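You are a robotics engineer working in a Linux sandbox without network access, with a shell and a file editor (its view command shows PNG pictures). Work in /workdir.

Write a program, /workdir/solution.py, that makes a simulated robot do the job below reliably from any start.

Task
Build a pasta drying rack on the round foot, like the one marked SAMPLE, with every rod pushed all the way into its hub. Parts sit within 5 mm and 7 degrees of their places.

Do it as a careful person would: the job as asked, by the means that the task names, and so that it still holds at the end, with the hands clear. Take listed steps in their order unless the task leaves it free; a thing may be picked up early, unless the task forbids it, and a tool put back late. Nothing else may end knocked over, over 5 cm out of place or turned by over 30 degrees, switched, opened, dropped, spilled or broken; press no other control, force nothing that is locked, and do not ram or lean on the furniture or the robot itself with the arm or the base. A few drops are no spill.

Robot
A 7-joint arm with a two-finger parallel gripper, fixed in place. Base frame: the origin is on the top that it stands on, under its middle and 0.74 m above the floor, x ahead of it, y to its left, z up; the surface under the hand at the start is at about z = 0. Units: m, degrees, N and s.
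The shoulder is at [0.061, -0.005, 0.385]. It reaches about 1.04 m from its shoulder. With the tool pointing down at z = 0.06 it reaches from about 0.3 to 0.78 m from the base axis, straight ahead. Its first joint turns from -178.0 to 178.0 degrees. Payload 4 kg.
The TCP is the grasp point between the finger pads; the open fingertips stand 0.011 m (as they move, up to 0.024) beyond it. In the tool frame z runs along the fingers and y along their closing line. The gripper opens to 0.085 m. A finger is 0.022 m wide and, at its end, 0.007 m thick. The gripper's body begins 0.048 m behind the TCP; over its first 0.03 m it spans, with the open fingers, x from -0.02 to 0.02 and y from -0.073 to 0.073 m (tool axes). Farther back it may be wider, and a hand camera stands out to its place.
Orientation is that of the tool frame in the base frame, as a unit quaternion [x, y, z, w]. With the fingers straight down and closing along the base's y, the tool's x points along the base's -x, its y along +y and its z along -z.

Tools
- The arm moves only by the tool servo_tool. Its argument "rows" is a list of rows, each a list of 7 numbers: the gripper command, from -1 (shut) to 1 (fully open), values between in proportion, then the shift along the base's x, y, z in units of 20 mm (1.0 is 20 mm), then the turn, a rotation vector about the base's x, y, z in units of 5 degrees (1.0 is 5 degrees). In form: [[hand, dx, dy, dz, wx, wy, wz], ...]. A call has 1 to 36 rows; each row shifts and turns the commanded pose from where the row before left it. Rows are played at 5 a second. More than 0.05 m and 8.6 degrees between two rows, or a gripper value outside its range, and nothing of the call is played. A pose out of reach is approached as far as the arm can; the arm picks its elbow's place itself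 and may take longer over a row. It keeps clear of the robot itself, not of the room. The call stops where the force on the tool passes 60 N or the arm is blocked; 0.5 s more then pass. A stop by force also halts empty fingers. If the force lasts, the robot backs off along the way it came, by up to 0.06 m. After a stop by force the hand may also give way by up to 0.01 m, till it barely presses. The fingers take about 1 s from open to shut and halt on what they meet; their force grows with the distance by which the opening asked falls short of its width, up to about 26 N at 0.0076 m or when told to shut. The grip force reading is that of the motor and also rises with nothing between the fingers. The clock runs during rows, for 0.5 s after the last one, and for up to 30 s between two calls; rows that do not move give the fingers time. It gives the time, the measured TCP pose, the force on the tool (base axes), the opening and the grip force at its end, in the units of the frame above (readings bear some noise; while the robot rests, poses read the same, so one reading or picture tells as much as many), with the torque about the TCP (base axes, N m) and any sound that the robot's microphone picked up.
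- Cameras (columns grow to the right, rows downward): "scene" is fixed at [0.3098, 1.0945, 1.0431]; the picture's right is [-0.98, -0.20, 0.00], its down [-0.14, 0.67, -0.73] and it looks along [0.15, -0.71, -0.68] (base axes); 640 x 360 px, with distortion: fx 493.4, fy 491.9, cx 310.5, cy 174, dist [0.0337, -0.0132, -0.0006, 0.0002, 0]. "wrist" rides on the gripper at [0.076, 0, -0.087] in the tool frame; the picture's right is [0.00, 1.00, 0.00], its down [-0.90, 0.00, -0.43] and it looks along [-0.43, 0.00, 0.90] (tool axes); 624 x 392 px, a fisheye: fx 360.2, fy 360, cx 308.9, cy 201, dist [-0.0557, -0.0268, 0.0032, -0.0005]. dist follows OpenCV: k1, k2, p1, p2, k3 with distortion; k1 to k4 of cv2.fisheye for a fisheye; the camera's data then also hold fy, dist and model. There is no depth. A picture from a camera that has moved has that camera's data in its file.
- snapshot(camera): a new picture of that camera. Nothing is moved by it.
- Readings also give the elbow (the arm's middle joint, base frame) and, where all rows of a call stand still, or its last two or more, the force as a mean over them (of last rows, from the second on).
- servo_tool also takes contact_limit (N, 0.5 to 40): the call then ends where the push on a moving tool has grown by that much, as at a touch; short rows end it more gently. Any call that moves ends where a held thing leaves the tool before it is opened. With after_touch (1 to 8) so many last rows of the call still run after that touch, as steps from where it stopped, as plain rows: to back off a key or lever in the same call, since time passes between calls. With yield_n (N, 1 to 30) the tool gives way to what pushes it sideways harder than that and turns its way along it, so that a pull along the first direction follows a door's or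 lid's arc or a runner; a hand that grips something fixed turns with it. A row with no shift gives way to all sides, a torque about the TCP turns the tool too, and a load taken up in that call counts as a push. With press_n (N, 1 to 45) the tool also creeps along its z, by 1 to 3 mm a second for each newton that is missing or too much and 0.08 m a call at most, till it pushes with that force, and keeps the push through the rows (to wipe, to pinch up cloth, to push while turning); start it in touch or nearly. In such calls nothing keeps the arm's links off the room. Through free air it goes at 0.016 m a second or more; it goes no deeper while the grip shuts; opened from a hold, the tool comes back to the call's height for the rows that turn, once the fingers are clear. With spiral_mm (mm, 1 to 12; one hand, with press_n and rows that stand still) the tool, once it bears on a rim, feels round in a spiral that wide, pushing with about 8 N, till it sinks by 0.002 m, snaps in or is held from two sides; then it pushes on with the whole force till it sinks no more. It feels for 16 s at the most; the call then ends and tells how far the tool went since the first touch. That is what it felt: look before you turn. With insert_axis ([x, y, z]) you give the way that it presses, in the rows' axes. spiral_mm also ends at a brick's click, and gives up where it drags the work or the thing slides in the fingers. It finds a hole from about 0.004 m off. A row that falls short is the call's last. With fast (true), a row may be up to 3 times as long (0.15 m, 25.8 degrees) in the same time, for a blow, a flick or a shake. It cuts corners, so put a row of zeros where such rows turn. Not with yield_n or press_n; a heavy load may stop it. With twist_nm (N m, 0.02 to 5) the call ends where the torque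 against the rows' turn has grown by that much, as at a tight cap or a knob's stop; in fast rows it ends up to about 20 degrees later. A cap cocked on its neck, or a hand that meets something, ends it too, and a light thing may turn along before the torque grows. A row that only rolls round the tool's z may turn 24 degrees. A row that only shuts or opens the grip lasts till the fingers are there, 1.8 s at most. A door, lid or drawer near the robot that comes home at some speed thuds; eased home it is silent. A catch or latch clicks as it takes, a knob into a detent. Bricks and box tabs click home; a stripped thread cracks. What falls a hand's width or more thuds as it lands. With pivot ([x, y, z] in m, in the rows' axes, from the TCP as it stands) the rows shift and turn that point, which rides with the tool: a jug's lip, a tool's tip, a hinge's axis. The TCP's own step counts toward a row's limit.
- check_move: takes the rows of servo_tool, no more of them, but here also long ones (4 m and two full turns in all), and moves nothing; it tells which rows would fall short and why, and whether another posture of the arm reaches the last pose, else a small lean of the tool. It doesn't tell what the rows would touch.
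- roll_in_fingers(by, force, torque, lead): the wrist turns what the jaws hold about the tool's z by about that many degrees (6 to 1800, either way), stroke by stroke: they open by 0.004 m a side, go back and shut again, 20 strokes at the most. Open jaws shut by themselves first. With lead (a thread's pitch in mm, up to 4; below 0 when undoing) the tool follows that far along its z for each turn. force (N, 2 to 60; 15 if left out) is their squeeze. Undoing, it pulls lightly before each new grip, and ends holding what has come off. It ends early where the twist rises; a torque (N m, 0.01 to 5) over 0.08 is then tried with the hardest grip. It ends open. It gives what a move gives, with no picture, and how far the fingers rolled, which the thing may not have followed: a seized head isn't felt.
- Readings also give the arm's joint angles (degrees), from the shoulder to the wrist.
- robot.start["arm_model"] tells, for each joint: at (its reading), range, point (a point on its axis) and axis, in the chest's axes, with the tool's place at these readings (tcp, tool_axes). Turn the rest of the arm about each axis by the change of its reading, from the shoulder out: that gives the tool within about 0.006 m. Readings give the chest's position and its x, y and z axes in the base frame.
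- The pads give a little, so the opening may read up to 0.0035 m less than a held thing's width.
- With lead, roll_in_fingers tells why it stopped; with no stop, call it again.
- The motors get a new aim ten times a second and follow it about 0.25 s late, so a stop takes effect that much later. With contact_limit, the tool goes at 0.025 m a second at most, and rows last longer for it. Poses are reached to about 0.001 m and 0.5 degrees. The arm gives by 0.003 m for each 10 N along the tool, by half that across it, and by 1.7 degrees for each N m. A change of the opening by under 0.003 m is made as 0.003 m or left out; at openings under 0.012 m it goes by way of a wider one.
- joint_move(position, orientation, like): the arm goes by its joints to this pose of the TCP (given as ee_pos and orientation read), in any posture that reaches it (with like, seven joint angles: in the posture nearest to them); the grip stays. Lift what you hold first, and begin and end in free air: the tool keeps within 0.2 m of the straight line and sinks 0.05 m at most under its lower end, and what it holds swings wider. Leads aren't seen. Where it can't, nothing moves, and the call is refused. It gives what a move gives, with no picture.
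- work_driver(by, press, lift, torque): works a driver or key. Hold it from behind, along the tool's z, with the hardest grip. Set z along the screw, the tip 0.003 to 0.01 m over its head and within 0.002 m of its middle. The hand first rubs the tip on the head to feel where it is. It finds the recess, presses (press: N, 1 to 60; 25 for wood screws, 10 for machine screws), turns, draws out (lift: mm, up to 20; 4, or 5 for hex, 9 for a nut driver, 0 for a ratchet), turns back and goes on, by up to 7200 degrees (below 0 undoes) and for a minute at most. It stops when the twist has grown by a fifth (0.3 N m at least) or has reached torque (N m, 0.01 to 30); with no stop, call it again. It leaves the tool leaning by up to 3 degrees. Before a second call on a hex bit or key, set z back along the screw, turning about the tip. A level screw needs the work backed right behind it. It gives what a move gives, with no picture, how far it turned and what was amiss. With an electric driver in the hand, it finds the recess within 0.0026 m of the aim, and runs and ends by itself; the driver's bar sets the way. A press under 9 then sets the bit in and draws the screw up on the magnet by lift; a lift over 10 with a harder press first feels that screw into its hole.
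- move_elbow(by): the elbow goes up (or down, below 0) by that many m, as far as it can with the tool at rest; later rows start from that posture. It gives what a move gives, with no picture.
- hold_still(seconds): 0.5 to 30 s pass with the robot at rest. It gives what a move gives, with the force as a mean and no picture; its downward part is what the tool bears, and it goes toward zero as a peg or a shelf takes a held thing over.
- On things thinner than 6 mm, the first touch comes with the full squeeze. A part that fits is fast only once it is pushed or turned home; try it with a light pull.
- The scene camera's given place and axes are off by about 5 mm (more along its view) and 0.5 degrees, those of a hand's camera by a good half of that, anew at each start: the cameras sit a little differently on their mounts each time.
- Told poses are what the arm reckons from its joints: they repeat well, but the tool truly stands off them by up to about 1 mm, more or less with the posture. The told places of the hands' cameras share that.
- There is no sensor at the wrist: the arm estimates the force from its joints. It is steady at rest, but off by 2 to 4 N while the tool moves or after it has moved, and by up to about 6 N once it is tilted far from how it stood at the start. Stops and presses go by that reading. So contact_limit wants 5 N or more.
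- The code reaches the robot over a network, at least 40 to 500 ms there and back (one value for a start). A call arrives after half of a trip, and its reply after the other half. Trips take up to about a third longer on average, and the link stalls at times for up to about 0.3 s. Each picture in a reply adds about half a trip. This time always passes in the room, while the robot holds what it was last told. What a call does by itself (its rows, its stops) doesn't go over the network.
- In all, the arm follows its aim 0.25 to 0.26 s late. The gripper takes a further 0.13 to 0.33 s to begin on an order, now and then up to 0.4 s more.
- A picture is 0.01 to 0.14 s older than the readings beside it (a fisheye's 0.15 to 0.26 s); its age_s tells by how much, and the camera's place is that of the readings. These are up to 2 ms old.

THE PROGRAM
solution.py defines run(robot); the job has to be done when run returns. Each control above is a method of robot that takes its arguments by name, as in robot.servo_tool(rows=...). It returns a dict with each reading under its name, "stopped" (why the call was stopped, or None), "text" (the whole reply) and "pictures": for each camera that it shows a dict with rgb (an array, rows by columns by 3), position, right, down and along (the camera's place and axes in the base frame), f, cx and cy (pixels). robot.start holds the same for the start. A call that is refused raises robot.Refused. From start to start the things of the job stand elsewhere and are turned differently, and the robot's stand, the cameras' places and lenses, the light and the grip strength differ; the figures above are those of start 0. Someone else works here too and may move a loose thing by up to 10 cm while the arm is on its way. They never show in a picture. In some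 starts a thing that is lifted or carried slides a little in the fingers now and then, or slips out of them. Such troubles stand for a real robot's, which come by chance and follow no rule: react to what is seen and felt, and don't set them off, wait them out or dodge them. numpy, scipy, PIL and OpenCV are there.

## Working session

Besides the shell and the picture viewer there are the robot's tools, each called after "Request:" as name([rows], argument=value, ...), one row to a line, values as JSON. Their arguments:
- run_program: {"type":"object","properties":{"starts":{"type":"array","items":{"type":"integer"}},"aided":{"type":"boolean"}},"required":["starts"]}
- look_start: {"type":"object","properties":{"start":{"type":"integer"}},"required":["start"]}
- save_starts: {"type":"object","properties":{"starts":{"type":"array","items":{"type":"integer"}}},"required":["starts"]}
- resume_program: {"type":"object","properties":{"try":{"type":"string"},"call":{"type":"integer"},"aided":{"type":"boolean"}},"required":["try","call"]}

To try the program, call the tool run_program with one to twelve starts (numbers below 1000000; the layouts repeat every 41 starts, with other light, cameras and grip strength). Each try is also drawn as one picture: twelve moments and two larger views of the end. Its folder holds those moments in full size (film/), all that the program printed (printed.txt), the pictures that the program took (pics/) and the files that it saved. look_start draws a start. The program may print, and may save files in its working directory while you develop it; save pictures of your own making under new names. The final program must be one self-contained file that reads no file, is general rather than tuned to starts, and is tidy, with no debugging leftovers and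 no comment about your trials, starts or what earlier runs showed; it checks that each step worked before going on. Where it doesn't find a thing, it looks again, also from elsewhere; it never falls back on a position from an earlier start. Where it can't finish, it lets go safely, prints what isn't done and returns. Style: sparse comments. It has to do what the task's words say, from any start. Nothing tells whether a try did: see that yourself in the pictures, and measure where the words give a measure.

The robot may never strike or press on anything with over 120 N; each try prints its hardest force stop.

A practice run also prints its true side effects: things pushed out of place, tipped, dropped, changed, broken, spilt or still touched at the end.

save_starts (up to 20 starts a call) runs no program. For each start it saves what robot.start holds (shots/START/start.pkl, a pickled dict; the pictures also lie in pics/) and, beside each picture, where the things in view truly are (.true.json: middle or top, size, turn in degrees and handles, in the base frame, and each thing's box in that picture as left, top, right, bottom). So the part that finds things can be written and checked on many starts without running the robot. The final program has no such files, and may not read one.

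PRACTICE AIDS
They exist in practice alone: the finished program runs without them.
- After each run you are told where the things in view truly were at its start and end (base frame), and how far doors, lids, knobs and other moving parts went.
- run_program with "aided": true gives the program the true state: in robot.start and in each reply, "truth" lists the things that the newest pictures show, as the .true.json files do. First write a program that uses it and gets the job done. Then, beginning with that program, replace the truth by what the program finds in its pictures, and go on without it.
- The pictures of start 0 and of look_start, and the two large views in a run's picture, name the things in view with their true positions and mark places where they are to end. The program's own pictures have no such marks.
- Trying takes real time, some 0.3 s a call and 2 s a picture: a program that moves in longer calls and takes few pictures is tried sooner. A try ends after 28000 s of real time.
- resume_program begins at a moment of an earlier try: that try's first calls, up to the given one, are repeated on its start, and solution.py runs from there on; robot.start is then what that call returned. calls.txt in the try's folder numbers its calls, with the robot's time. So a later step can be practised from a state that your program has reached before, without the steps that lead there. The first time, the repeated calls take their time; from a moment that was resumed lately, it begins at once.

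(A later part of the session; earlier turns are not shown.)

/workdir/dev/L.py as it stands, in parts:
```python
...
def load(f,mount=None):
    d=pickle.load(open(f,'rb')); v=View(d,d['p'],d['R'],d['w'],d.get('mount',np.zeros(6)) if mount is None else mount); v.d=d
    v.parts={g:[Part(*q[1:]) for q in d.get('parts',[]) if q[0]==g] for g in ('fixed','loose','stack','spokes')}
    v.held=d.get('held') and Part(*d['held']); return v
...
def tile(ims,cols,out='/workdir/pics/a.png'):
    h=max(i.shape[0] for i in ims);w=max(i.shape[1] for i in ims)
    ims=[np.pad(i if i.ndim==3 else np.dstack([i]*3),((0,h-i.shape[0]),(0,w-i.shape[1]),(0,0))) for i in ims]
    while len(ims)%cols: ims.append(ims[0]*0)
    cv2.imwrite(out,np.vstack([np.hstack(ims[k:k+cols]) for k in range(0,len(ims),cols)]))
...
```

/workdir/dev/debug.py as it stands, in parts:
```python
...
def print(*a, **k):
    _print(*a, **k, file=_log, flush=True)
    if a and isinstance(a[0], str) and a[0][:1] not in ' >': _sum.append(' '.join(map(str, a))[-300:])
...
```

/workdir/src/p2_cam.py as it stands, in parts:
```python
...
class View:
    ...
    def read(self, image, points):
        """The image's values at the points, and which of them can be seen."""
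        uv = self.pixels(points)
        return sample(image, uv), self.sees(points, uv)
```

```bash
cd /workdir && cat src/p1_base.py src/p2_cam.py src/p2b_find.py src/p4_arm.py
```

```text
"""Builds the pasta drying rack: post, three hubs with four rods each, and the knob.

A pose is (x, y, z, heading, pitch, roll). Heading is where the camera's side of the hand
faces, pitch tips the fingers that way, and roll leans the hand about the heading.
"""
import contextlib
import functools
import itertools
import time

import cv2
import numpy as np
from scipy import ndimage
from scipy.spatial.transform import Rotation as Rot

UP = np.array([0., 0., 1.])
FLIP = np.diag([1., -1., -1.])

ORDER = ('foot', 'post', 'hub', 'hub', 'hub', 'knob')
PEG_HALF, PEG_H = 0.0075, 0.014
RADIUS = {'foot': 0.082, 'post': 0.020, 'hub': 0.028, 'knob': 0.016, 'rod': 0.006}
HEIGHT = {'foot': 0.0245, 'post': 0.150, 'hub': 0.046, 'knob': 0.042}
MIDDLE = {'foot': 0.012, 'post': 0.080, 'hub': 0.023, 'knob': 0.020, 'rod': 0.}
RESTING_TILTS = {'foot': (0,), 'post': (0, 90), 'hub': (0, 90, 146, 180), 'knob': (0, 90, 180), 'rod': (90,)}
PEG_TURN = {'foot': 0., 'post': 0., 'hub': 30.}
PROFILE = {
    'foot': [(0, 0), (0.082, 0), (0.082, 0.018), (0.076, 0.0245), (0, 0.0245)],
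    'post': [(0, 0), (0.02, 0), (0.02, 0.016), (0.0138, 0.034), (0.0138, 0.129), (0.02, 0.143), (0.02, 0.15), (0, 0.15)],
    'hub': [(0, 0), (0.0278, 0), (0.0278, 0.0458), (0, 0.0458)],
    'knob': [(0, 0), (0.016, 0), (0.016, 0.028), (0.011, 0.037), (0, 0.042)],
    'rod': [(0, -0.08), (0.0048, -0.08), (0.006, -0.0782), (0.006, 0.0782), (0.0048, 0.08), (0, 0.08)]}
SHAFT_R = 0.014
ROD_HALF, NOSE, CRADLE_Z, SLOT_GAP = 0.080, 0.070, 0.018, 0.032
HOLE_Z, HOLE_END, DROOP = 0.029, 0.008, 2.6


class Trouble(Exception):
    """A step could not be done."""


class NoWay(Trouble):
    """The arm cannot get to a place."""


def unit(v):
    return v / np.linalg.norm(v, axis=-1, keepdims=True)


def dot(a, b):
    return np.sum(a * b, axis=-1)


def toward(degrees):
    a = np.radians(degrees)
    return np.stack([np.cos(a), np.sin(a), 0 * a], -1)


def bearing(v):
    return np.degrees(np.arctan2(v[..., 1], v[..., 0]))


def flat(v):
    return np.hypot(v[..., 0], v[..., 1])


def wrap(a, period=360.):
    return (a + period / 2) % period - period / 2


def at(p, z):
    return np.array([p[0], p[1], z])


def spin(rotvec):
    return Rot.from_rotvec(rotvec, degrees=True).as_matrix()


def grid(*axes):
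    return np.array(list(itertools.product(*axes)), float)


class Part:
    """A part's place: its base (a rod's middle) and its axes, with z along its length."""

    def __init__(self, kind, p, R=np.eye(3), cradled=False):
        self.kind, self.p, self.R, self.cradled = kind, p, R, cradled
        self.off_middle = 0.02

    @classmethod
    def standing(cls, kind, p, yaw=0.):
        return cls(kind, p, spin(UP * yaw))

    @classmethod
    def lying(cls, kind, p, direction, tilt=90.):
        return cls(kind, p, spin(UP * (direction + 90.)) @ spin([tilt, 0, 0]))

    @classmethod
    def resting(cls, kind, spot, direction, tilt):
        """The part with its middle over the spot and its lowest point at the spot's height."""
        part = cls.lying(kind, spot, direction, tilt)
        r, z = np.array(PROFILE[kind] + ([(PEG_HALF, HEIGHT[kind] + PEG_H)] if kind in PEG_TURN else [])).T
        part.p = spot + at(-MIDDLE[kind] * part.axis, (r * flat(part.axis) - z * part.axis[2]).max())
        return part

    @property
    def yaw(self):
        return bearing(self.R[:, 0])

    @property
    def axis(self):
        return self.R[:, 2]

    @property
    def upright(self):
        return self.kind != 'rod' and self.axis[2] > 0.993

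    @property
    def middle(self):
        return self.point(MIDDLE[self.kind])

    def point(self, along):
        return self.p + along * self.axis

    def seen_from(self, p, R):
        return Part(self.kind, (self.p - p) @ R, R.T @ self.R)

    def carried_to(self, p, R):
        return Part(self.kind, p + R @ self.p, R @ self.R)

    def balls(self):
        if self.kind == 'foot':
            return np.c_[self.point(0.012) + 0.066 * toward(np.arange(0, 360, 20.)) @ self.R.T, np.full(18, 0.018)]
        along, r = {'rod': (np.linspace(-0.074, 0.074, 13), 0.008), 'post': (np.linspace(0.012, 0.148, 8), 0.023),
                    'hub': ([0.023], 0.036), 'knob': ([0.019], 0.024)}[self.kind]
        return np.array([[*self.point(z), r] for z in along])


# ---------------------------------------------------------------- pictures

def tip_depth(opening):
    return np.interp(opening, [0.015, 0.026, 0.04, 0.056, 0.085], [0.0244, 0.0239, 0.0225, 0.0197, 0.011])


def sample(image, uv):
    flat_uv = uv.reshape(-1, 2).astype(np.float32)
    maps = np.pad(flat_uv, ((0, 512 - len(flat_uv) % 512), (0, 0))).reshape(-1, 512, 2)
    out = cv2.remap(image, maps, None, cv2.INTER_LINEAR, borderMode=cv2.BORDER_REPLICATE)
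    return out.reshape((-1,) + image.shape[2:])[:len(flat_uv)].reshape(uv.shape[:-1] + image.shape[2:])


def lens_frame(picture):
    return np.asarray(picture['position'], float), np.array([picture[k] for k in ('right', 'down', 'along')], float)


class View:
    """A picture of the wrist camera with the hand's pose at that moment."""

    def __init__(self, picture, p, R, opening, mount):
        self.lens, self.p, self.R, self.opening = picture, p, R, opening
        self.rgb = np.asarray(picture['rgb'], np.float32)
        self.smooth = cv2.GaussianBlur(self.rgb, (0, 0), 0.7)
        red, green, blue = np.log(self.smooth + 15).transpose(2, 0, 1)
        table = (2 * green - red - blue > 0.15) & (red < green + 0.02) & (self.smooth[..., 1] > 50)
        tint = red - green - (np.median((red - green)[table]) if table.mean() > 0.03 else -0.13)
        glare = (self.smooth[..., 0] - max(np.percentile(self.smooth[..., 0], 99.8), 215) + 24) / 14
        self.wood = np.clip(np.maximum((tint - 0.09) / 0.07, glare), 0, 1)
        self.table = np.float32(table) * (1 - self.wood)
        self.inland = cv2.distanceTransform(np.uint8(self.wood > 0.5), cv2.DIST_L2, 3)
        self.hidden = None
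        self.remount(mount)

    def remount(self, mount):
        """Applies the camera's offset (m) and turn (degrees) from its told place."""
        eye, told = lens_frame(self.lens)
        self.eye = eye + mount[:3] @ told
        self.axes = spin(mount[3:]) @ told

    def pixels(self, points):
        q, c = (points - self.eye) @ self.axes.T, self.lens
        r = flat(q) + 1e-12
        t = np.minimum(np.arctan2(r, q[..., 2]), 1.3)
        s = t * np.polyval(np.r_[np.ravel(c['dist'])[3::-1], 1], t * t) / r
        return np.stack([c['f'] * q[..., 0] * s + c['cx'], c['fy'] * q[..., 1] * s + c['cy']], -1)

    def hide(self, bars):
        """Leaves out of the picture what these bars (end, end, radius) cover."""
        self.hidden = np.zeros(self.wood.shape, np.float32)
        for bar in bars:
            points = np.linspace(bar[:3], bar[3:6], 40)
            for (u, v), distance in zip(self.pixels(points), np.linalg.norm(points - self.eye, axis=1)):
                cv2.circle(self.hidden, (int(u), int(v)), int(self.lens['f'] * (bar[6] + 0.003) / distance), 1., -1)

    def sees(self, points, uv):
        """Which points are in the picture and neither hidden nor behind the fingers."""
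        size = np.array(self.rgb.shape[1::-1])
        seen = np.all((uv > 3) & (uv < size - 4), -1) & (flat(uv - size / 2) < 0.53 * size[0])
        if self.hidden is not None:
            seen &= sample(self.hidden, uv) < 0.5
        eye, ray = (self.eye - self.p) @ self.R, (points - self.eye) @ self.R
        half, tip = self.opening / 2, tip_depth(self.opening) + 0.002
        for x in (0.013, 0.004, -0.004, -0.013):
            t = (x - eye[0]) / np.minimum(ray[..., 0], -1e-6)
            y, z = np.abs(eye[1] + t * ray[..., 1]), eye[2] + t * ray[..., 2]
            outer = half + 0.011 + np.maximum(tip - 0.028 - z, 0) * 1.5
            inner = half - 0.002 - np.maximum(tip - 0.042 - z, 0) * 1.5
            seen &= ~((t < 1) & (z < tip) & (y > inner) & (y < outer))
        return seen

    def read(self, image, points):
        """The image's values at the points, and which of them can be seen."""
        uv = self.pixels(points)
        return sample(image, uv), self.sees(points, uv)


# ---------------------------------------------------------------- finding things

def silhouette(kind):
    """Points (angle from the camera's side, radius, height) on the outline of a standing part."""
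    if kind == 'sample':
        column = [(a, 0.028, z) for a in (-90, 90) for z in (0.18, 0.22, 0.26, 0.3)]
        shaft = [(a, SHAFT_R, z) for a in (-90, 90) for z in (0.1, 0.13, 0.15)]
        return np.r_[silhouette('foot'), column, shaft]
    r, h = RADIUS[kind], HEIGHT[kind]
    top = {'knob': 0.032, 'foot': 0.021}.get(kind, h)
    ring = [(a, r, 0. if abs(a) < 90 else top) for a in range(-165, 180, 30)]
    if kind == 'post':
        return np.array(ring + [(a, SHAFT_R, z) for a in (-90, 90) for z in (0.04, 0.06, 0.08, 0.1, 0.12)])
    return np.array(ring + [(a, r, top / 2) for a in (-90, 90)])


def likeness(kind, views, spots):
    """How well wood inside and table outside the outline fit a part standing at each spot."""
    angle, r, z = silhouette(kind).T
    total, weight, solid = np.zeros(len(spots)), np.full(len(spots), 0.1), np.ones(len(spots))
    for view in views:
        to_eye = view.eye - spots
        distance = np.linalg.norm(to_eye, axis=1)
        out = toward(bearing(to_eye)[:, None] + angle)
        blur = out * (0.002 + 0.008 * distance[:, None, None])
        rim = spots[:, None] + out * r[:, None] + z[:, None] * UP
        core = spots[:, None] + np.linspace(0.01, z.max(), 8)[:, None] * UP
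        wood, seen = view.read(view.wood, core)
        solid = np.minimum(solid, 1 - ((1 - wood) * seen).mean(1))
        share, means = to_eye[:, 2] / distance * seen.mean(1), []
        for points in (rim - 0.7 * blur, rim + blur):
            wood, seen = view.read(view.wood, points)
            means.append((wood * seen).sum(1) / np.maximum(seen.sum(1), 1))
            share = share * seen.mean(1)
        total += share * means[0] ** 3 * (1 - means[1])
        weight += share
    return total / weight * solid ** 3


def table_spots(step):
    spots = grid(np.arange(-0.5, 1.1, step), np.arange(-0.9, 1.0, step), [0])
    return spots[(flat(spots - SHOULDER) < 1.02) & (flat(spots - SHOULDER) > 0.1)]


def find_standing(kind, views, count=1, taken=(), around=None):
    """The best places (score, spot) for a kind of part, away from the taken (spot, radius)."""
    size = RADIUS.get(kind, 0.082)
    step = 0.004 if size < 0.05 else 0.006
    spots = table_spots(step)
    if around is not None:
        spots = spots[flat(spots - around[0]) < around[1]]
    for spot, radius in taken:
        spots = spots[flat(spots - spot) > radius + size - 0.008]
    votes = np.zeros(len(spots))
    for view in views:
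        inland, seen = view.read(view.inland, spots + 0.02 * UP)
        inland = inland * np.linalg.norm(spots - view.eye, axis=1) / view.lens['f'] / size
        votes += seen * np.where((inland > 0.3) & (inland < 2.2), 1, -0.9)
    spots, found = spots[votes > 0], []
    scores = likeness(kind, views, spots) if len(spots) else []
    while len(found) < count and len(spots):
        close = spots[np.argmax(scores)] + grid(*[np.linspace(-step, step, 9)] * 2, [0])
        fine = likeness(kind, views, close)
        found.append((fine.max(), close[fine > fine.max() - 0.01].mean(0)))
        keep = flat(spots - found[-1][1]) > 2 * size - 0.008
        spots, scores = spots[keep], scores[keep]
    return found


def share_of(views, name, points):
    """The mean of one of the views' masks at each point, over the views that show it."""
    values, seen = np.array([view.read(getattr(view, name), points) for view in views]).swapaxes(0, 1)
    return (values * seen).sum(0) / np.maximum(seen.sum(0), 1)


def find_sample(views):
    """The best place (score, spot) for a foot that has three tiers of rods above it, with gaps between them."""
    rods = np.arange(12)[:, None, None]
    star = toward(np.arange(0, 90, 2.)[:, None, None] + 30 * rods[..., 0]) * np.linspace(0.09, 0.16, 5)[:, None]
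    star = star + (0.2 + HEIGHT['hub'] * (rods % 3)) * UP
    found = [(0, None)]
    for _, spot in find_standing('sample', views, 4, around=(SHOULDER, 0.8)):
        close = spot + grid(*[np.linspace(-0.016, 0.016, 9)] * 2, [0])
        wood = share_of(views, 'wood', close[:, None, None, None] + star).mean((2, 3))
        scores = (wood - np.roll(wood, 7, 1)).max(1)
        found.append((scores.max(), close[scores.argmax()]))
    return max(found, key=lambda f: f[0])


def plan_view(views, z, origin, shape, step):
    """The brightness of the plane at height z as seen from above, and where it was seen."""
    points = np.dstack([*(np.mgrid[:shape[0], :shape[1]] * step + np.reshape(origin[:2], (2, 1, 1))), np.full(shape, z)])
    total, weight = np.zeros(shape), np.full(shape, 1e-9)
    for view in views:
        red, seen = view.read(view.smooth[..., 0] * (0.5 + 0.5 * view.wood), points)
        w = seen * ((view.eye[2] - z) / dot(points - view.eye, points - view.eye)) ** 3
        total += w * red
        weight += w
    return np.float32(total / weight), weight > 1e-6


def best_matches(picture, pattern, size, step, count, apart):
    """Best places (score, row and column, angle) of a pattern(along, across) turned any way."""
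    half = int(size / step)
    u = np.moveaxis(np.mgrid[-half:half + 1, -half:half + 1] * step, 0, -1)
    angles, scores = np.arange(0, 180, 3), []
    for a in angles:
        wanted, mask = pattern(u @ toward(a)[:2], u @ toward(a + 90)[:2])
        mask = np.float32(mask / mask.sum())
        wanted = np.float32(wanted - (wanted * mask).sum()) * mask
        match, mean, square = (cv2.filter2D(p, -1, k) for p, k in ((picture, wanted), (picture, mask), (picture ** 2, mask)))
        scores.append(match / np.sqrt((square - mean ** 2 + 200) * (wanted ** 2).sum() / mask.max()))
    turn, scores, found = np.argmax(scores, 0), np.max(scores, 0), []
    for _ in range(count):
        i = np.unravel_index(scores.argmax(), scores.shape)
        found.append((scores[i], np.array(i), angles[turn[i]]))
        cv2.circle(scores, (int(i[1]), int(i[0])), int(apart / step), -1., -1)
    return found


def cradle_pattern(along, across):
    rods = (np.abs(wrap(across - SLOT_GAP / 2, SLOT_GAP)) < 0.0065) & (np.abs(across) < 0.09) & (np.abs(along) < ROD_HALF)
    rails = (np.abs(np.abs(along) - 0.05) < 0.008) & (np.abs(across) < 0.1)
    return np.maximum(rods, 0.6 * rails), (np.abs(along) < 0.095) & (np.abs(across) < 0.125)


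def find_cradles(views):
    """The two best places (score, middle, direction of the rods) of full cradles."""
    origin, step = np.array([-0.35, -0.85, CRADLE_Z]), 0.003
    picture, _ = plan_view(views, CRADLE_Z, origin, (450, 570), step)
    found = best_matches(picture, cradle_pattern, 0.16, step, 2, 0.16)
    return [(score, origin + np.r_[i, 0] * step, angle) for score, i, angle in found]


def stray_wood(kind, views):
    """Middles of the patches of wood on the table that could be such a part, likeliest first."""
    step = 0.003
    points = np.dstack([*(np.mgrid[-120:360, -290:320] * step), np.full((480, 610), RADIUS[kind])])
    wood, table = (share_of(views, name, points) for name in ('wood', 'table'))
    labels, _ = ndimage.label(ndimage.binary_opening(wood > 0.8))
    area, found = 2 * RADIUS[kind] * HEIGHT.get(kind, 2 * ROD_HALF) / step ** 2, []
    for label, count in enumerate(np.bincount(labels.ravel())):
        if label and area / 8 < count < 4 * area:
            patch = labels == label
            around = table[ndimage.binary_dilation(patch, iterations=6) & ~patch].mean()
            found.append((around * min(count / area, area / count) ** 0.5, at(points[patch].mean(0), 0)))
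    return [spot for score, spot in sorted(found, key=lambda f: -f[0]) if score > 0.15]


# ---------------------------------------------------------------- the arm

class Arm:
    """Moves the hand and keeps track of the pose that it was last told."""

    def __init__(self, robot):
        self.robot = robot
        self.read(robot.start)
        self.opening = 0. if self.reading['finger_force'] > 8 else min(self.width, 0.085)
        self.pose = np.r_[self.p, azimuth(self.p) + self.reading['joint angles'][6], 0, 0]
        self.settle()

    def read(self, reading):
        self.reading = reading
        self.p = np.array(reading['ee_pos'], float)
        self.R = Rot.from_quat(reading['orientation']).as_matrix()
        self.width = reading['grip_width']

    def settle(self):
        self.pose = np.r_[self.p, self.pose[3:] + wrap(angles_of(self.R) - self.pose[3:])]
        self.aim_p, self.aim_R = self.p.copy(), self.R.copy()

    def play(self, poses, rest=0, **options):
        """Plays one row for each pose; tells whether the hand got to the last."""
        poses = np.vstack([poses] + [poses[-1]] * rest)
        poses[:, 3] = self.pose[3] + wrap(np.diff(poses[:, 3], prepend=self.pose[3])).cumsum()
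        p = np.vstack([self.aim_p, poses[:, :3]])
        R = np.concatenate([[self.aim_R], frames(poses)])
        turns = Rot.from_matrix(R[1:] @ R[:-1].transpose(0, 2, 1)).as_rotvec(degrees=True)
        hand = np.full(len(poses), np.clip(self.opening / 0.0425 - 1, -1, 1))
        rows = np.c_[hand, np.diff(p, axis=0) / 0.02, turns / 5].round(6)
        for i in range(0, len(rows), 36):
            self.read(self.robot.servo_tool(rows=rows[i:i + 36].tolist(), **options))
            k = min(i + 36, len(rows))
            self.pose, self.aim_p, self.aim_R = poses[k - 1], p[k], R[k]
            miss = Rot.from_matrix(self.R @ R[k].T).as_rotvec(degrees=True)
            if self.reading['stopped'] or np.linalg.norm(self.p - p[k]) > 0.012 or np.linalg.norm(miss) > 3:
                # An arm that only gives under a load keeps its aim.
                if self.reading['stopped'] or np.linalg.norm(self.reading['force']) < 12:
                    self.settle()
                return False
        if rest and not options:
            self.aim_p = self.aim_p + 0.3 * (self.p - self.aim_p)
            self.aim_R = spin(0.3 * miss) @ self.aim_R
        return True

    def line(self, goal, step=0.02, rest=0, **options):
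        goal = np.array(goal, float)
        goal[3] = self.pose[3] + wrap(goal[3] - self.pose[3])
        d = goal - self.pose
        n = int(max(np.linalg.norm(d[:3]) / step, np.abs(d[3:]).sum() / 6)) + 1
        return self.play(np.linspace(self.pose, goal, n + 1)[1:], rest, **options)

    def follow(self, legs):
        """Plays a route in stages, between which the elbow is kept from swinging out."""
        poses = np.vstack([np.vstack([leg[::-2][::-1], leg[-1]]) for leg in legs] or [self.pose])
        stages = np.array_split(poses, len(poses) // 16 + 1)
        for stage in stages:
            arrived = self.play(stage, rest=int(stage is stages[-1]))
            self.raise_elbow()
            if not arrived:
                return False
        return True

    def grip(self, opening):
        self.opening = opening
        hand = float(np.clip(opening / 0.0425 - 1, -1, 1))
        self.read(self.robot.servo_tool(rows=[[hand, 0, 0, 0, 0, 0, 0]]))
        return self.width

    def raise_elbow(self):
        sag = posture(self.pose[None])[0][0, 2] - self.reading['elbow'][2]
        if sag > 0.012 and not self.reading['stopped']:
            self.read(self.robot.move_elbow(by=float(min(sag, 0.1))))

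    def wound_up(self):
        return abs(self.reading['joint angles'][2]) > 75

    def unwind(self):
        """Brings the shoulder's joints back to their usual posture, with the hand where it is."""
        q = self.reading['joint angles']
        like = [float(azimuth(self.p)), abs(q[1]), 0., q[3], 0., q[5], q[6]]
        with contextlib.suppress(self.robot.Refused):
            self.read(self.robot.joint_move(position=self.reading['ee_pos'], orientation=self.reading['orientation'], like=like))
            self.settle()
```

```bash
cd /workdir && cat dev/build.sh; cat dev/L.py; cat dev/sv.py; cat dev/ed.py; ls shots | tr '\n' ' '; ls runs/058_start73 | head -20; ls runs/058_start73/film
```

```text
cd /workdir; export LC_ALL=C; cat src/p1_base.py src/p2_cam.py src/p2b_find.py src/p2c_fit.py src/p3_kin.py src/p4_arm.py src/p5_job.py > solution.py
[ "$1" = final ] || cat dev/debug.py $2 >> solution.py
python -c "import ast;ast.parse(open('solution.py').read())"; wc -l solution.py
import glob,pickle,os,sys,time,json
for f in 'p1_base p2_cam p2b_find p2c_fit p3_kin p4_arm p5_job'.split(): exec(compile(open(f'/workdir/src/{f}.py').read(),f,'exec'))
np.set_printoptions(precision=4,suppress=True,linewidth=200)
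def load(f,mount=None):
    d=pickle.load(open(f,'rb')); v=View(d,d['p'],d['R'],d['w'],d.get('mount',np.zeros(6)) if mount is None else mount); v.d=d
    v.parts={g:[Part(*q[1:]) for q in d.get('parts',[]) if q[0]==g] for g in ('fixed','loose','stack','spokes')}
    v.held=d.get('held') and Part(*d['held']); return v
def run_dir(r,s=None): return sorted(glob.glob(f'/workdir/runs/{r:03d}_start{"*" if s is None else s}'))[0]
def lv(r,s,n): return load(f'{run_dir(r,s)}/v{n}.pkl')
DIRS=sorted(d for d in glob.glob('/workdir/runs/01[56]_start*') if os.path.exists(d+'/rod.pkl'))
def tile(ims,cols,out='/workdir/pics/a.png'):
    h=max(i.shape[0] for i in ims);w=max(i.shape[1] for i in ims)
    ims=[np.pad(i if i.ndim==3 else np.dstack([i]*3),((0,h-i.shape[0]),(0,w-i.shape[1]),(0,0))) for i in ims]
    while len(ims)%cols: ims.append(ims[0]*0)
    cv2.imwrite(out,np.vstack([np.hstack(ims[k:k+cols]) for k in range(0,len(ims),cols)]))
def zoom(v,P,half=80,s=4,gamma=1):
    u=v.pixels(np.asarray(P,float)) if len(P)==3 else P; x0,y0=int(u[0]-half),int(u[1]-half)
    M=np.array([[s,0,-x0*s+(s-1)/2],[0,s,-y0*s+(s-1)/2]],float)
    im=cv2.warpAffine((255*(v.rgb[:,:,::-1]/255)**gamma).astype(np.uint8),M,(int(2*half*s),int(2*half*s)),flags=cv2.INTER_CUBIC)
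    def dots(Q,col=(0,0,255),r=1):
        for q in v.pixels(Q)@M[:,:2].T+M[:,2]: cv2.circle(im,tuple((q*16).astype(int).tolist()),int(r*16),col,-1,cv2.LINE_AA,4)
    return im,dots
def overlay(v,parts,c=(312,196),half=196,s=1.3):
    im,dots=zoom(v,c,half,s)
    for q,col in zip(parts,itertools.cycle([(0,0,255),(255,0,0),(255,0,255)])):
        P=q.p+outline(q.kind,(v.eye-q.p)@q.R)[0]@q.R.T
        dots(P[v.sees(P,v.pixels(P))],col,1.2)
    return im
def fixpose(v,v0):
    e,A=lens_frame(v.lens); v.R=A.T@np.array([[0,1,0],[-.9026,0,-.4305],[-.4305,0,.9026]]); v.p=e-v.R@[.076,0,-.0855]; return v
exec(open('dev/L.py').read())
ims=[]
for a in sys.argv[2:]:
    r,s,n=map(int,a.split(':')); v=lv(r,s,n)
    P=([v.held.carried_to(v.p,v.R)] if v.held else [])+v.parts['stack'][-1:]
    if sys.argv[1]=='z': ims.append(overlay(v,P,(312,130),130,2))
    elif sys.argv[1]=='raw': ims.append(v.rgb[:,:,::-1].astype(np.uint8).copy())
    else: ims.append(overlay(v,P+v.parts['loose']+v.parts['spokes'],(312,312),312,1)[:392].copy())
    cv2.putText(ims[-1],a,(5,20),0,.6,(255,255,0),2)
tile(ims,3 if len(ims)!=4 else 2)
def sub(f, a, b):
    f = '/workdir/' + (f if '/' in f else 'src/' + f + '.py'); s = open(f).read(); assert s.count(a) == 1, (f, s.count(a), a); open(f, 'w').write(s.replace(a, b))
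def between(f, a, b, new):
    f = f'/workdir/src/{f}.py'; s = open(f).read(); i = s.index(a); j = s.index(b, i); open(f, 'w').write(s[:i] + new + s[j:])
0 1 10 11 12 13 14 15 16 17 18 19 2 20 21 22 23 24 25 26 27 28 29 3 30 31 32 33 34 35 36 37 38 39 4 5 6 7 8 9 calls.txt
film
film.png
log.txt
pics
printed.txt
solution.py
v0.pkl
v1.pkl
v10.pkl
v100.pkl
v101.pkl
v102.pkl
v103.pkl
v104.pkl
v105.pkl
v106.pkl
v107.pkl
v108.pkl
v109.pkl
00_0s.png
01_67s.png
02_108s.png
03_176s.png
04_246s.png
05_383s.png
06_530s.png
07_773s.png
08_907s.png
09_1120s.png
10_1315s.png
11_1548s.png
```

```bash
cd /workdir && cat > /tmp/m.py <<'E'
exec(open('dev/L.py').read())
ims=[]
for s in range(40):
    im=cv2.imread(glob.glob(f'shots/{s}/pics/*scene.png')[0])
    im=cv2.resize(im,(400,225),interpolation=cv2.INTER_AREA)
    cv2.putText(im,str(s),(5,20),0,.7,(0,0,255),2)
    ims.append(im)
tile(ims[:20],4,'/workdir/pics/a.png'); tile(ims[20:],4,'/workdir/pics/b.png')
E
python /tmp/m.py; python - <<'E'
import json,glob
f=glob.glob('/workdir/shots/32/pics/*scene*.true.json')[0]
d=json.load(open(f))
print(type(d), [ (t.get('name'), t.get('middle',t.get('top'))) for t in (d if isinstance(d,list) else d['things'])])
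E
```

```text
<class 'dict'> [('round rack foot', None), ('rack post', None), ('rack hub', None), ('drying rod', None), ('drying rod', None), ('drying rod', None), ('drying rod', None), ('rack hub', None), ('drying rod', None), ('drying rod', None), ('drying rod', None), ('drying rod', None), ('rack hub', None), ('drying rod', None), ('drying rod', None), ('drying rod', None)]
```

View /workdir/pics/b.png

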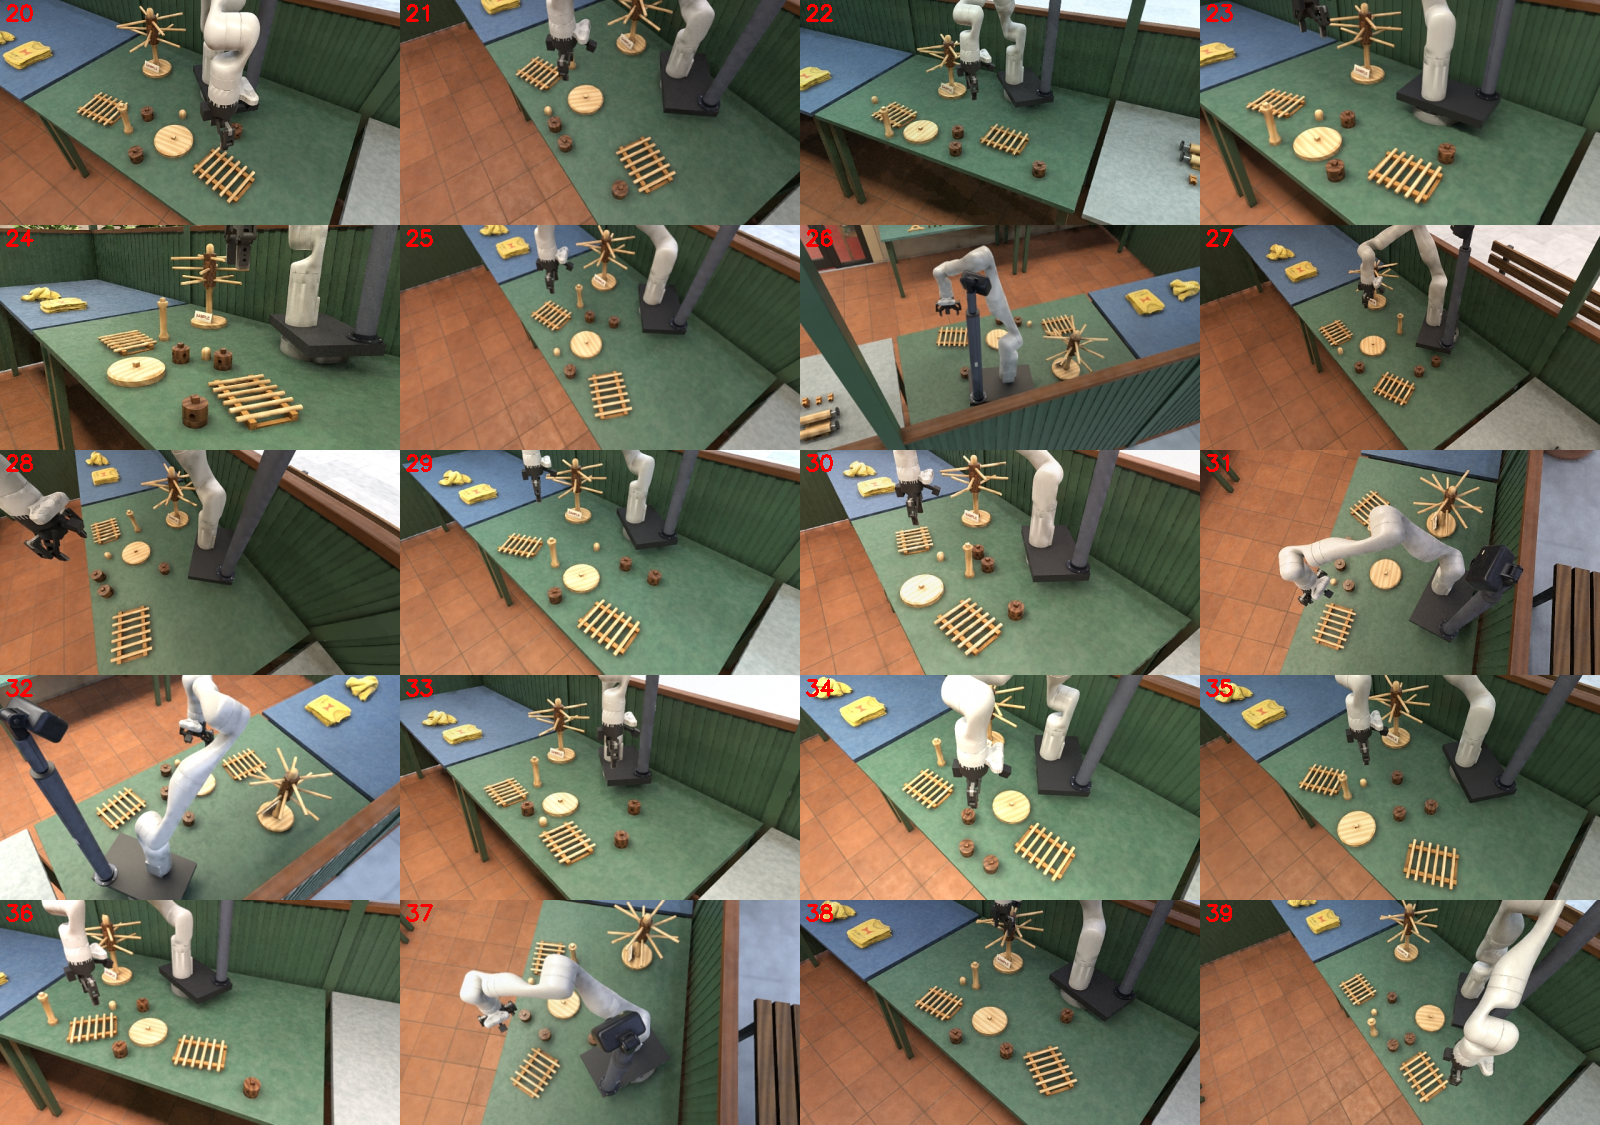

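```bash
cd /workdir && cat src/p3_kin.py
```

```text
# ---------------------------------------------------------------- reach and clearance

SHOULDER = np.array([0.06, 0., 0.385])
UPPER_ARM, FOREARM, HAND, EASY_REACH = 0.4208, 0.3143, 0.3095, 0.46
HAND_BALLS = np.array(
    [[0, 0, -z, 0.042] for z in (0.095, 0.13, 0.165, 0.2)] + [[0, 0, -0.25, 0.062], [0, 0, -0.31, 0.065]]
    + [[-0.043, 0, -0.105, 0.025], [0.078, 0, -0.1, 0.025], [0, 0, -0.06, 0.022]]
    + [b for k in (-1, 1) for b in ([0.062, k * 0.028, -0.155, 0.027], [0, k * 0.047, -0.058, 0.025])])
MAST = [-0.052, 0.182, 0.1, -0.052, 0.182, 1.0, 0.032]
STAND = [[0.06, 0, 0.1, 0.06, 0, 0.42, 0.048]] + [[x, -0.11, 0.087, x, 0.205, 0.087, 0.02] for x in (0.109, 0.07, 0.03)]


def frames(poses):
    s = np.asarray(poses, float)
    angles = np.stack([s[..., 3], s[..., 5], -s[..., 4]], -1).reshape(-1, 3)
    return (Rot.from_euler('ZXY', angles, degrees=True).as_matrix() @ FLIP).reshape(s.shape[:-1] + (3, 3))


def angles_of(R):
    heading, roll, pitch = Rot.from_matrix(R @ FLIP).as_euler('ZXY', degrees=True)
    return np.array([heading, -pitch, roll])


def azimuth(p):
    return bearing(p[..., :3] - SHOULDER)


def poses_at(point, angles):
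    poses = np.c_[np.broadcast_to(point, (len(angles), 3)), angles]
    poses[:, 3] = azimuth(poses) + wrap(poses[:, 3] - azimuth(poses))
    return poses


def moved(poses, by):
    poses = np.array(poses, float)
    poses[..., :3] += by
    return poses


def backed(poses, distance):
    return moved(poses, -distance * frames(poses)[..., 2])


def hand_balls(opening, load=()):
    y, z = opening / 2, tip_depth(opening)
    fingers = [[0, k * (y + dy), z - dz, r] for k in (-1, 1)
               for dy, dz, r in ((0.002, 0.009, 0.011), (0.005, 0.028, 0.013), (0.014, 0.05, 0.017))]
    return np.vstack([HAND_BALLS, fingers, np.reshape(load, (-1, 4))])


def posture(poses):
    """Elbow, wrist and strain (1 is a joint's limit) with the elbow up."""
    R = frames(poses)
    x, z = R[..., 0], R[..., 2]
    wrist = poses[:, :3] - HAND * z
    v = wrist - SHOULDER
    out, span = unit(v * [1, 1, 0]), np.linalg.norm(v, axis=1)
    bent = np.arccos(np.clip((span ** 2 - UPPER_ARM ** 2 - FOREARM ** 2) / (2 * UPPER_ARM * FOREARM), -1, 1))
    lift = np.arctan2(flat(v), v[:, 2]) - np.arctan2(FOREARM * np.sin(bent), UPPER_ARM + FOREARM * np.cos(bent))
    elbow = SHOULDER + UPPER_ARM * (np.sin(lift)[:, None] * out + np.cos(lift)[:, None] * UP)
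    fore = unit(wrist - elbow)
    nod = np.degrees(np.arctan2(dot(z, np.cross(np.cross(UP, out), fore)), dot(z, fore)))
    kink = np.degrees(np.arccos(np.clip(dot(z, fore), -1, 1)))
    turn = poses[:, 3] - azimuth(poses)
    twist = turn + wrap(np.degrees(np.arctan2(dot(np.cross(x, fore), z), dot(x, fore))) - turn)
    # The wrist may pass through its straight position only within the plane of the arm.
    nod = np.where((np.abs(dot(z, np.cross(UP, out))) < 0.05) & (nod > -30), np.maximum(nod, 9), nod)
    strain = np.max([(span - 0.66) / 0.068, (0.31 - span) / 0.052, (28 - nod) / 20, (kink - 95) / 18, (np.abs(twist) - 130) / 60,
                     (0.17 - flat(v)) / 0.06, (8 - np.degrees(lift)) / 20, 0 * span], 0)
    return elbow, wrist, strain


def segment_gaps(points, bars):
    a, d = bars[:, :3], bars[:, 3:6] - bars[:, :3]
    length = dot(d, d) + 1e-12
    along = points @ d.T - dot(a, d)
    t = np.clip(along / length, 0, 1)
    square = dot(points, points)[..., None] - 2 * points @ a.T + dot(a, a) - 2 * t * along + t * t * length
    return np.sqrt(np.maximum(square, 0)) - bars[:, 6]


class Room:
    """Obstacles: bars (end, end, radius) and upright drums (x, y, radius, bottom, top)."""

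    def __init__(self, bars=(), drums=()):
        self.bars = np.array([MAST] + list(bars) + STAND, float)
        self.drums = np.array([[0, 0, 9., -1., 0.]] + list(drums), float)

    def gaps(self, balls, bars=slice(None)):
        p, d = balls[..., :3], self.drums
        side = flat(p[..., None, :2] - d[:, :2]) - d[:, 2]
        over = np.maximum(d[:, 3] - p[..., 2:], p[..., 2:] - d[:, 4])
        drums = np.hypot(np.maximum(side, 0), np.maximum(over, 0)) + np.minimum(np.maximum(side, over), 0)
        return np.minimum(drums.min(-1), segment_gaps(p, self.bars[bars]).min(-1)) - balls[..., 3]

    def hand_gaps(self, poses, balls):
        hand = poses[:, None, :3] + balls[:, :3] @ frames(poses).transpose(0, 2, 1)
        return self.gaps(np.dstack([hand, np.broadcast_to(balls[:, 3], hand.shape[:2])])).min(1)

    def check(self, poses, balls):
        """Clearance and strain of each pose."""
        elbow, wrist, strain = posture(poses)
        t = np.array([0, 0.25, 0.5, 0.75])[:, None]
        arm = np.hstack([elbow[:, None] + t * (end - elbow)[:, None] for end in (wrist, SHOULDER)])
        arm = np.dstack([arm, np.full(arm.shape[:2], 0.052)])
        return np.minimum(self.hand_gaps(poses, balls), self.gaps(arm, slice(-len(STAND))).min(1)), strain

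    def cost(self, poses, balls):
        gap, strain = self.check(poses, balls)
        cost = 2 * strain ** 2 + 3 * np.clip(1 - gap / 0.035, 0, 1) ** 2
        return np.where((gap > 0.006) & (strain < 1), cost, np.inf)

    def route(self, start, goal, balls):
        """Legs of poses from start to goal that stay in reach and clear of everything."""
        turn, _, _, twist, _, _ = polar(start[None])[0]
        aloft = cartesian(grid(turn + np.array([25, -25]), [0.42], [0.45], [twist / 2], [0], [0]))
        ways = [[start, goal]] + [[start, stop, goal] for stop in aloft[np.isfinite(self.cost(aloft, balls))]]
        for margin, way in [(0.04, ways[0]), *itertools.product((0.025, 0.01), ways)]:
            with contextlib.suppress(NoWay):
                return [leg for a, b in zip(way, way[1:]) for leg in self.legs(a, b, balls, margin)]
        raise NoWay('found no free way for the arm')

    def legs(self, start, goal, balls, margin):
        """The shortest of many random ways with two corners that keeps the margin."""
        ends = np.array([start, goal])
        end_gap, end_strain = self.check(ends, balls)
        a, b = polar(ends)
        rng, n = np.random.default_rng(0), 1500
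        vias = np.tile([a, a, b, b], (n, 1, 1))
        wild = rng.choice([0, 0.5, 1, 2], (n, 2, 1))
        vias[:, 1:3, :2] += wild * rng.normal(size=(n, 2, 2)) * [8, 0.05]
        vias[:, 1:3, 2] += rng.random((n, 2)) ** 0.7 * np.maximum(0.52 - vias[:, 1:3, 2], 0)
        vias[::2, 1:3, 2] = rng.uniform(max(a[2], b[2]), max(a[2], b[2], 0.52), (n // 2, 1))
        vias[:, 1:3, 3:] += (wild > 0.7) * rng.random((n, 2, 1)) * ([b - a, a - b] * np.ones(6))[:, 3:]
        vias[:, 1:3, 5] *= rng.choice([0, 1], (n, 2))
        vias[0] = a, a, b, b
        order = np.argsort(steps(vias[:, :-1], vias[:, 1:]).sum(1), kind='stable')
        for way in vias[order[:500 if margin > 0.03 else n]]:
            legs = [cartesian(np.linspace(u, v, int(2 * k) + 2))
                    for u, v, k in zip(way, way[1:], steps(way[:-1], way[1:])) if k > 0]
            path = np.vstack([ends[:1]] + legs)
            away = np.linalg.norm(path[:, None, :3] - ends[:, :3], axis=2)
            need = np.minimum(margin, (end_gap + 0.1 * away).min(1)) - 0.004
            limit = np.maximum(0.97, (end_strain + 0.05 - 2 * away).max(1))
            if np.all(posture(path)[2] < limit) and np.all(self.check(path, balls)[0] > need):
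                return [leg[1:] for leg in legs]
        raise NoWay


def polar(poses):
    az = azimuth(poses)
    return np.c_[az, flat(poses[:, :3] - SHOULDER), poses[:, 2], poses[:, 3] - az, poses[:, 4:]]


def cartesian(s):
    p = SHOULDER + toward(s[:, 0]) * s[:, 1:2]
    return np.c_[p[:, :2], s[:, 2], s[:, 3] + s[:, 0], s[:, 4:]]


def steps(u, v):
    """Rows needed between polar poses."""
    d = v - u
    arc = np.radians(d[..., 0]) * np.maximum(u[..., 1], v[..., 1])
    shift = np.sqrt(arc ** 2 + d[..., 1] ** 2 + d[..., 2] ** 2)
    turn = np.sqrt((np.abs(d[..., 3]) + np.abs(d[..., 0]) / 2) ** 2 + d[..., 4] ** 2 + d[..., 5] ** 2)
    return np.hypot(shift / 0.04, np.maximum(turn, np.abs(d[..., 0] + d[..., 3])) / 7.5)


def obstacles(parts):
    """Bars and drums that stand for the parts."""
    bars, drums = [], []
    for part in parts:
        x, y, z = part.p
        if part.kind == 'rod':
            bars.append([*part.point(-0.076), *part.point(0.076), RADIUS['rod']])
        elif part.kind == 'cradle':
            top = part.p + grid([-0.095, 0.095], [0], [-0.05, 0.05]) @ part.R.T
            bars += [[*top[i], *top[i + 2], 0.008] for i in (0, 1)]
            bars += [[*at(top[i], 0.005), *at(top[j], 0.005), 0.007] for i, j in ((0, 1), (1, 3), (3, 2), (2, 0))]
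        elif part.kind == 'sample':
            drums += [[x, y, 0.085, 0, 0.05], [x, y, 0.03, 0, 0.36], [x, y, 0.175, 0.18, 0.315]]
        elif part.axis[2] < 0.9:
            bars.append([*part.point(0.01), *part.point(HEIGHT[part.kind]), RADIUS[part.kind] + 0.004])
        else:
            drums.append([x, y, RADIUS[part.kind], z, z + HEIGHT[part.kind]])
            if part.kind in PEG_TURN:
                drums.append([x, y, 0.011, z, z + HEIGHT[part.kind] + PEG_H])
    return bars, drums


# ---------------------------------------------------------------- grasps

PITCHES, ROLLS = np.arange(-45, 46, 7.5), np.arange(-40, 41, 10)
ROCKING = ((0.0004, 0.0017), (0.0002, 0.0025), (-0.0012, 0.0025), (0.0018, 0.0025))
BODY_WIDTH = {'post': 0.0276, 'hub': 0.055, 'knob': 0.0315, 'rod': 0.012}
HOVER, SIGHT, AWKWARD = 0.07, (-0.022, 0.058), 30.


def by_peg(part):
    return part.upright and part.kind in PEG_TURN


def grip_width(part):
    return 0.016 if by_peg(part) else BODY_WIDTH[part.kind]


def gape(width):
    """The opening with which the fingers go around something that wide."""
    return width + min(0.02, 1.2 * width)


def grasp_angles(part):
    if by_peg(part):
        return grid(part.yaw + PEG_TURN[part.kind] + np.arange(4) * 90, PITCHES, [0])
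    if flat(part.axis) < 0.12:
        return grid(azimuth(part.p) + np.arange(0, 360, 30), np.r_[PITCHES, 52.5, 60], [0])
    headings = bearing(part.axis) + np.array([0, 180])
    if part.kind == 'rod':
        return grid(headings, PITCHES[1:-1], [-20, -10, 0, 10, 20]) if part.cradled else grid(headings, PITCHES, [-5, 0, 5])
    angles = grid(headings, np.arange(-60, 61, 7.5), ROLLS)
    slant = np.abs(frames(poses_at(part.p, angles))[..., 2] @ part.axis)
    return angles[(slant < (0.8 if part.kind == 'post' else 1)) & (corner_drop(part, angles)[:, 0] < RADIUS[part.kind] - 0.0035)]


def corner_drop(part, angles):
    """How far the lowest corner of the open fingers is below the middle between their tips."""
    pitch, roll = np.radians(np.abs(angles[:, 1:2])), np.radians(np.abs(angles[:, 2:]))
    return 0.011 * np.sin(pitch) * np.cos(roll) + (gape(grip_width(part)) / 2 + 0.007) * np.sin(roll)


def grasps(part, angles):
    """Poses that take a standing part by its peg, if it has one, and else by its body."""
    steep, corner = np.cos(np.radians(angles[:, 1:])).prod(1, keepdims=True), corner_drop(part, angles)
    point, inset = part.middle, 0.011 + 0 * steep
    if by_peg(part):
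        point = part.point(HEIGHT[part.kind]) + (0.0015 + corner + 0.011 * steep) * UP
    elif part.kind == 'rod':
        point = part.point(part.off_middle * np.sign(toward(angles[:, 0]) @ part.axis)[:, None])
        inset = np.minimum(((0.0125 if part.cradled else 0.0048) - corner) / steep, 0.0104)
    elif not part.upright:
        inset = np.minimum((RADIUS[part.kind] - 0.002 - corner) / steep, 0.008)
    return backed(poses_at(point, angles), tip_depth(grip_width(part)) - inset)


def in_hand(part, pose, p, R):
    """A part in the tool's frame, once the fingers have shut on it and squared it."""
    if part.upright:
        held = Part.standing(part.kind, part.p, pose[3] - PEG_TURN.get(part.kind, 0))
    else:
        sense = np.sign(toward(pose[3]) @ part.axis)
        tilt = np.degrees(np.arctan2(flat(part.axis), part.axis[2] * (sense if part.kind == 'rod' else 1)))
        held = Part.lying(part.kind, part.p, pose[3] + 180 * (sense < 0 and part.kind != 'rod'), tilt)
        held.p = part.middle - MIDDLE[part.kind] * held.axis
    held = held.seen_from(p, R)
    held.p[1] = 0
    return held


def placings(held, point, angles):
    """Poses that put the held part's origin at the point."""
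    poses = poses_at(point, angles)
    return moved(poses, -frames(poses) @ held.p)


def level_pitch(held):
    """The pitch at which a held rod is level, or any other held part upright."""
    x, _, z = held.axis
    return np.degrees(np.arctan2(z, x) if held.kind == 'rod' else np.arctan2(x, -z))


def resting_pitch(held):
    """The pitch for setting a held part down, and its tilt then: upright if the hand can, else lying."""
    pitch = level_pitch(held)
    if held.kind == 'rod':
        return pitch, 90
    return (pitch, 0) if abs(pitch) < 66 else (pitch - 90 * np.sign(pitch), 90)


def set_poses(spot, headings, held):
    pitch, tilt = resting_pitch(held)
    height = Part.resting(held.kind, spot, 0, tilt).middle[2]
    return placings(Part(held.kind, held.middle), at(spot, height), grid(headings, [pitch], [0]))


def table_poses(spots, held):
    return np.vstack([set_poses(spot, azimuth(spot) + np.arange(0, 360, 20), held) for spot in spots])


def lean_cost(poses):
    return (poses[:, 4] ** 2 + poses[:, 5] ** 2) / 900


def seat_on(below, kind):
    return Part.standing(kind, below.p + HEIGHT[below.kind] * UP, below.yaw + PEG_TURN[below.kind])


def spoke(hub, hole):
    """The place of a rod that is all the way in a hole; its axis points at the hub."""
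    direction = hub.yaw + 90 * hole
    return Part.lying('rod', hub.p + HOLE_Z * UP + (HOLE_END + ROD_HALF) * toward(direction), direction + 180)


def entry_costs(rod, leans, room):
    """The cost of putting a rod into its place with each pitch and roll."""
    poses = grasps(rod, np.c_[np.full(len(leans), bearing(rod.axis)), leans])
    way = [poses, moved(poses, -0.034 * rod.axis), moved(poses, -SIGHT[0] * rod.axis + SIGHT[1] * UP), backed(poses, HOVER)]
    cost = room.cost(np.vstack(way), hand_balls(gape(BODY_WIDTH['rod']))).reshape(len(way), -1)
    return cost.max(0) + leans[:, 1] ** 2 / 1500
```

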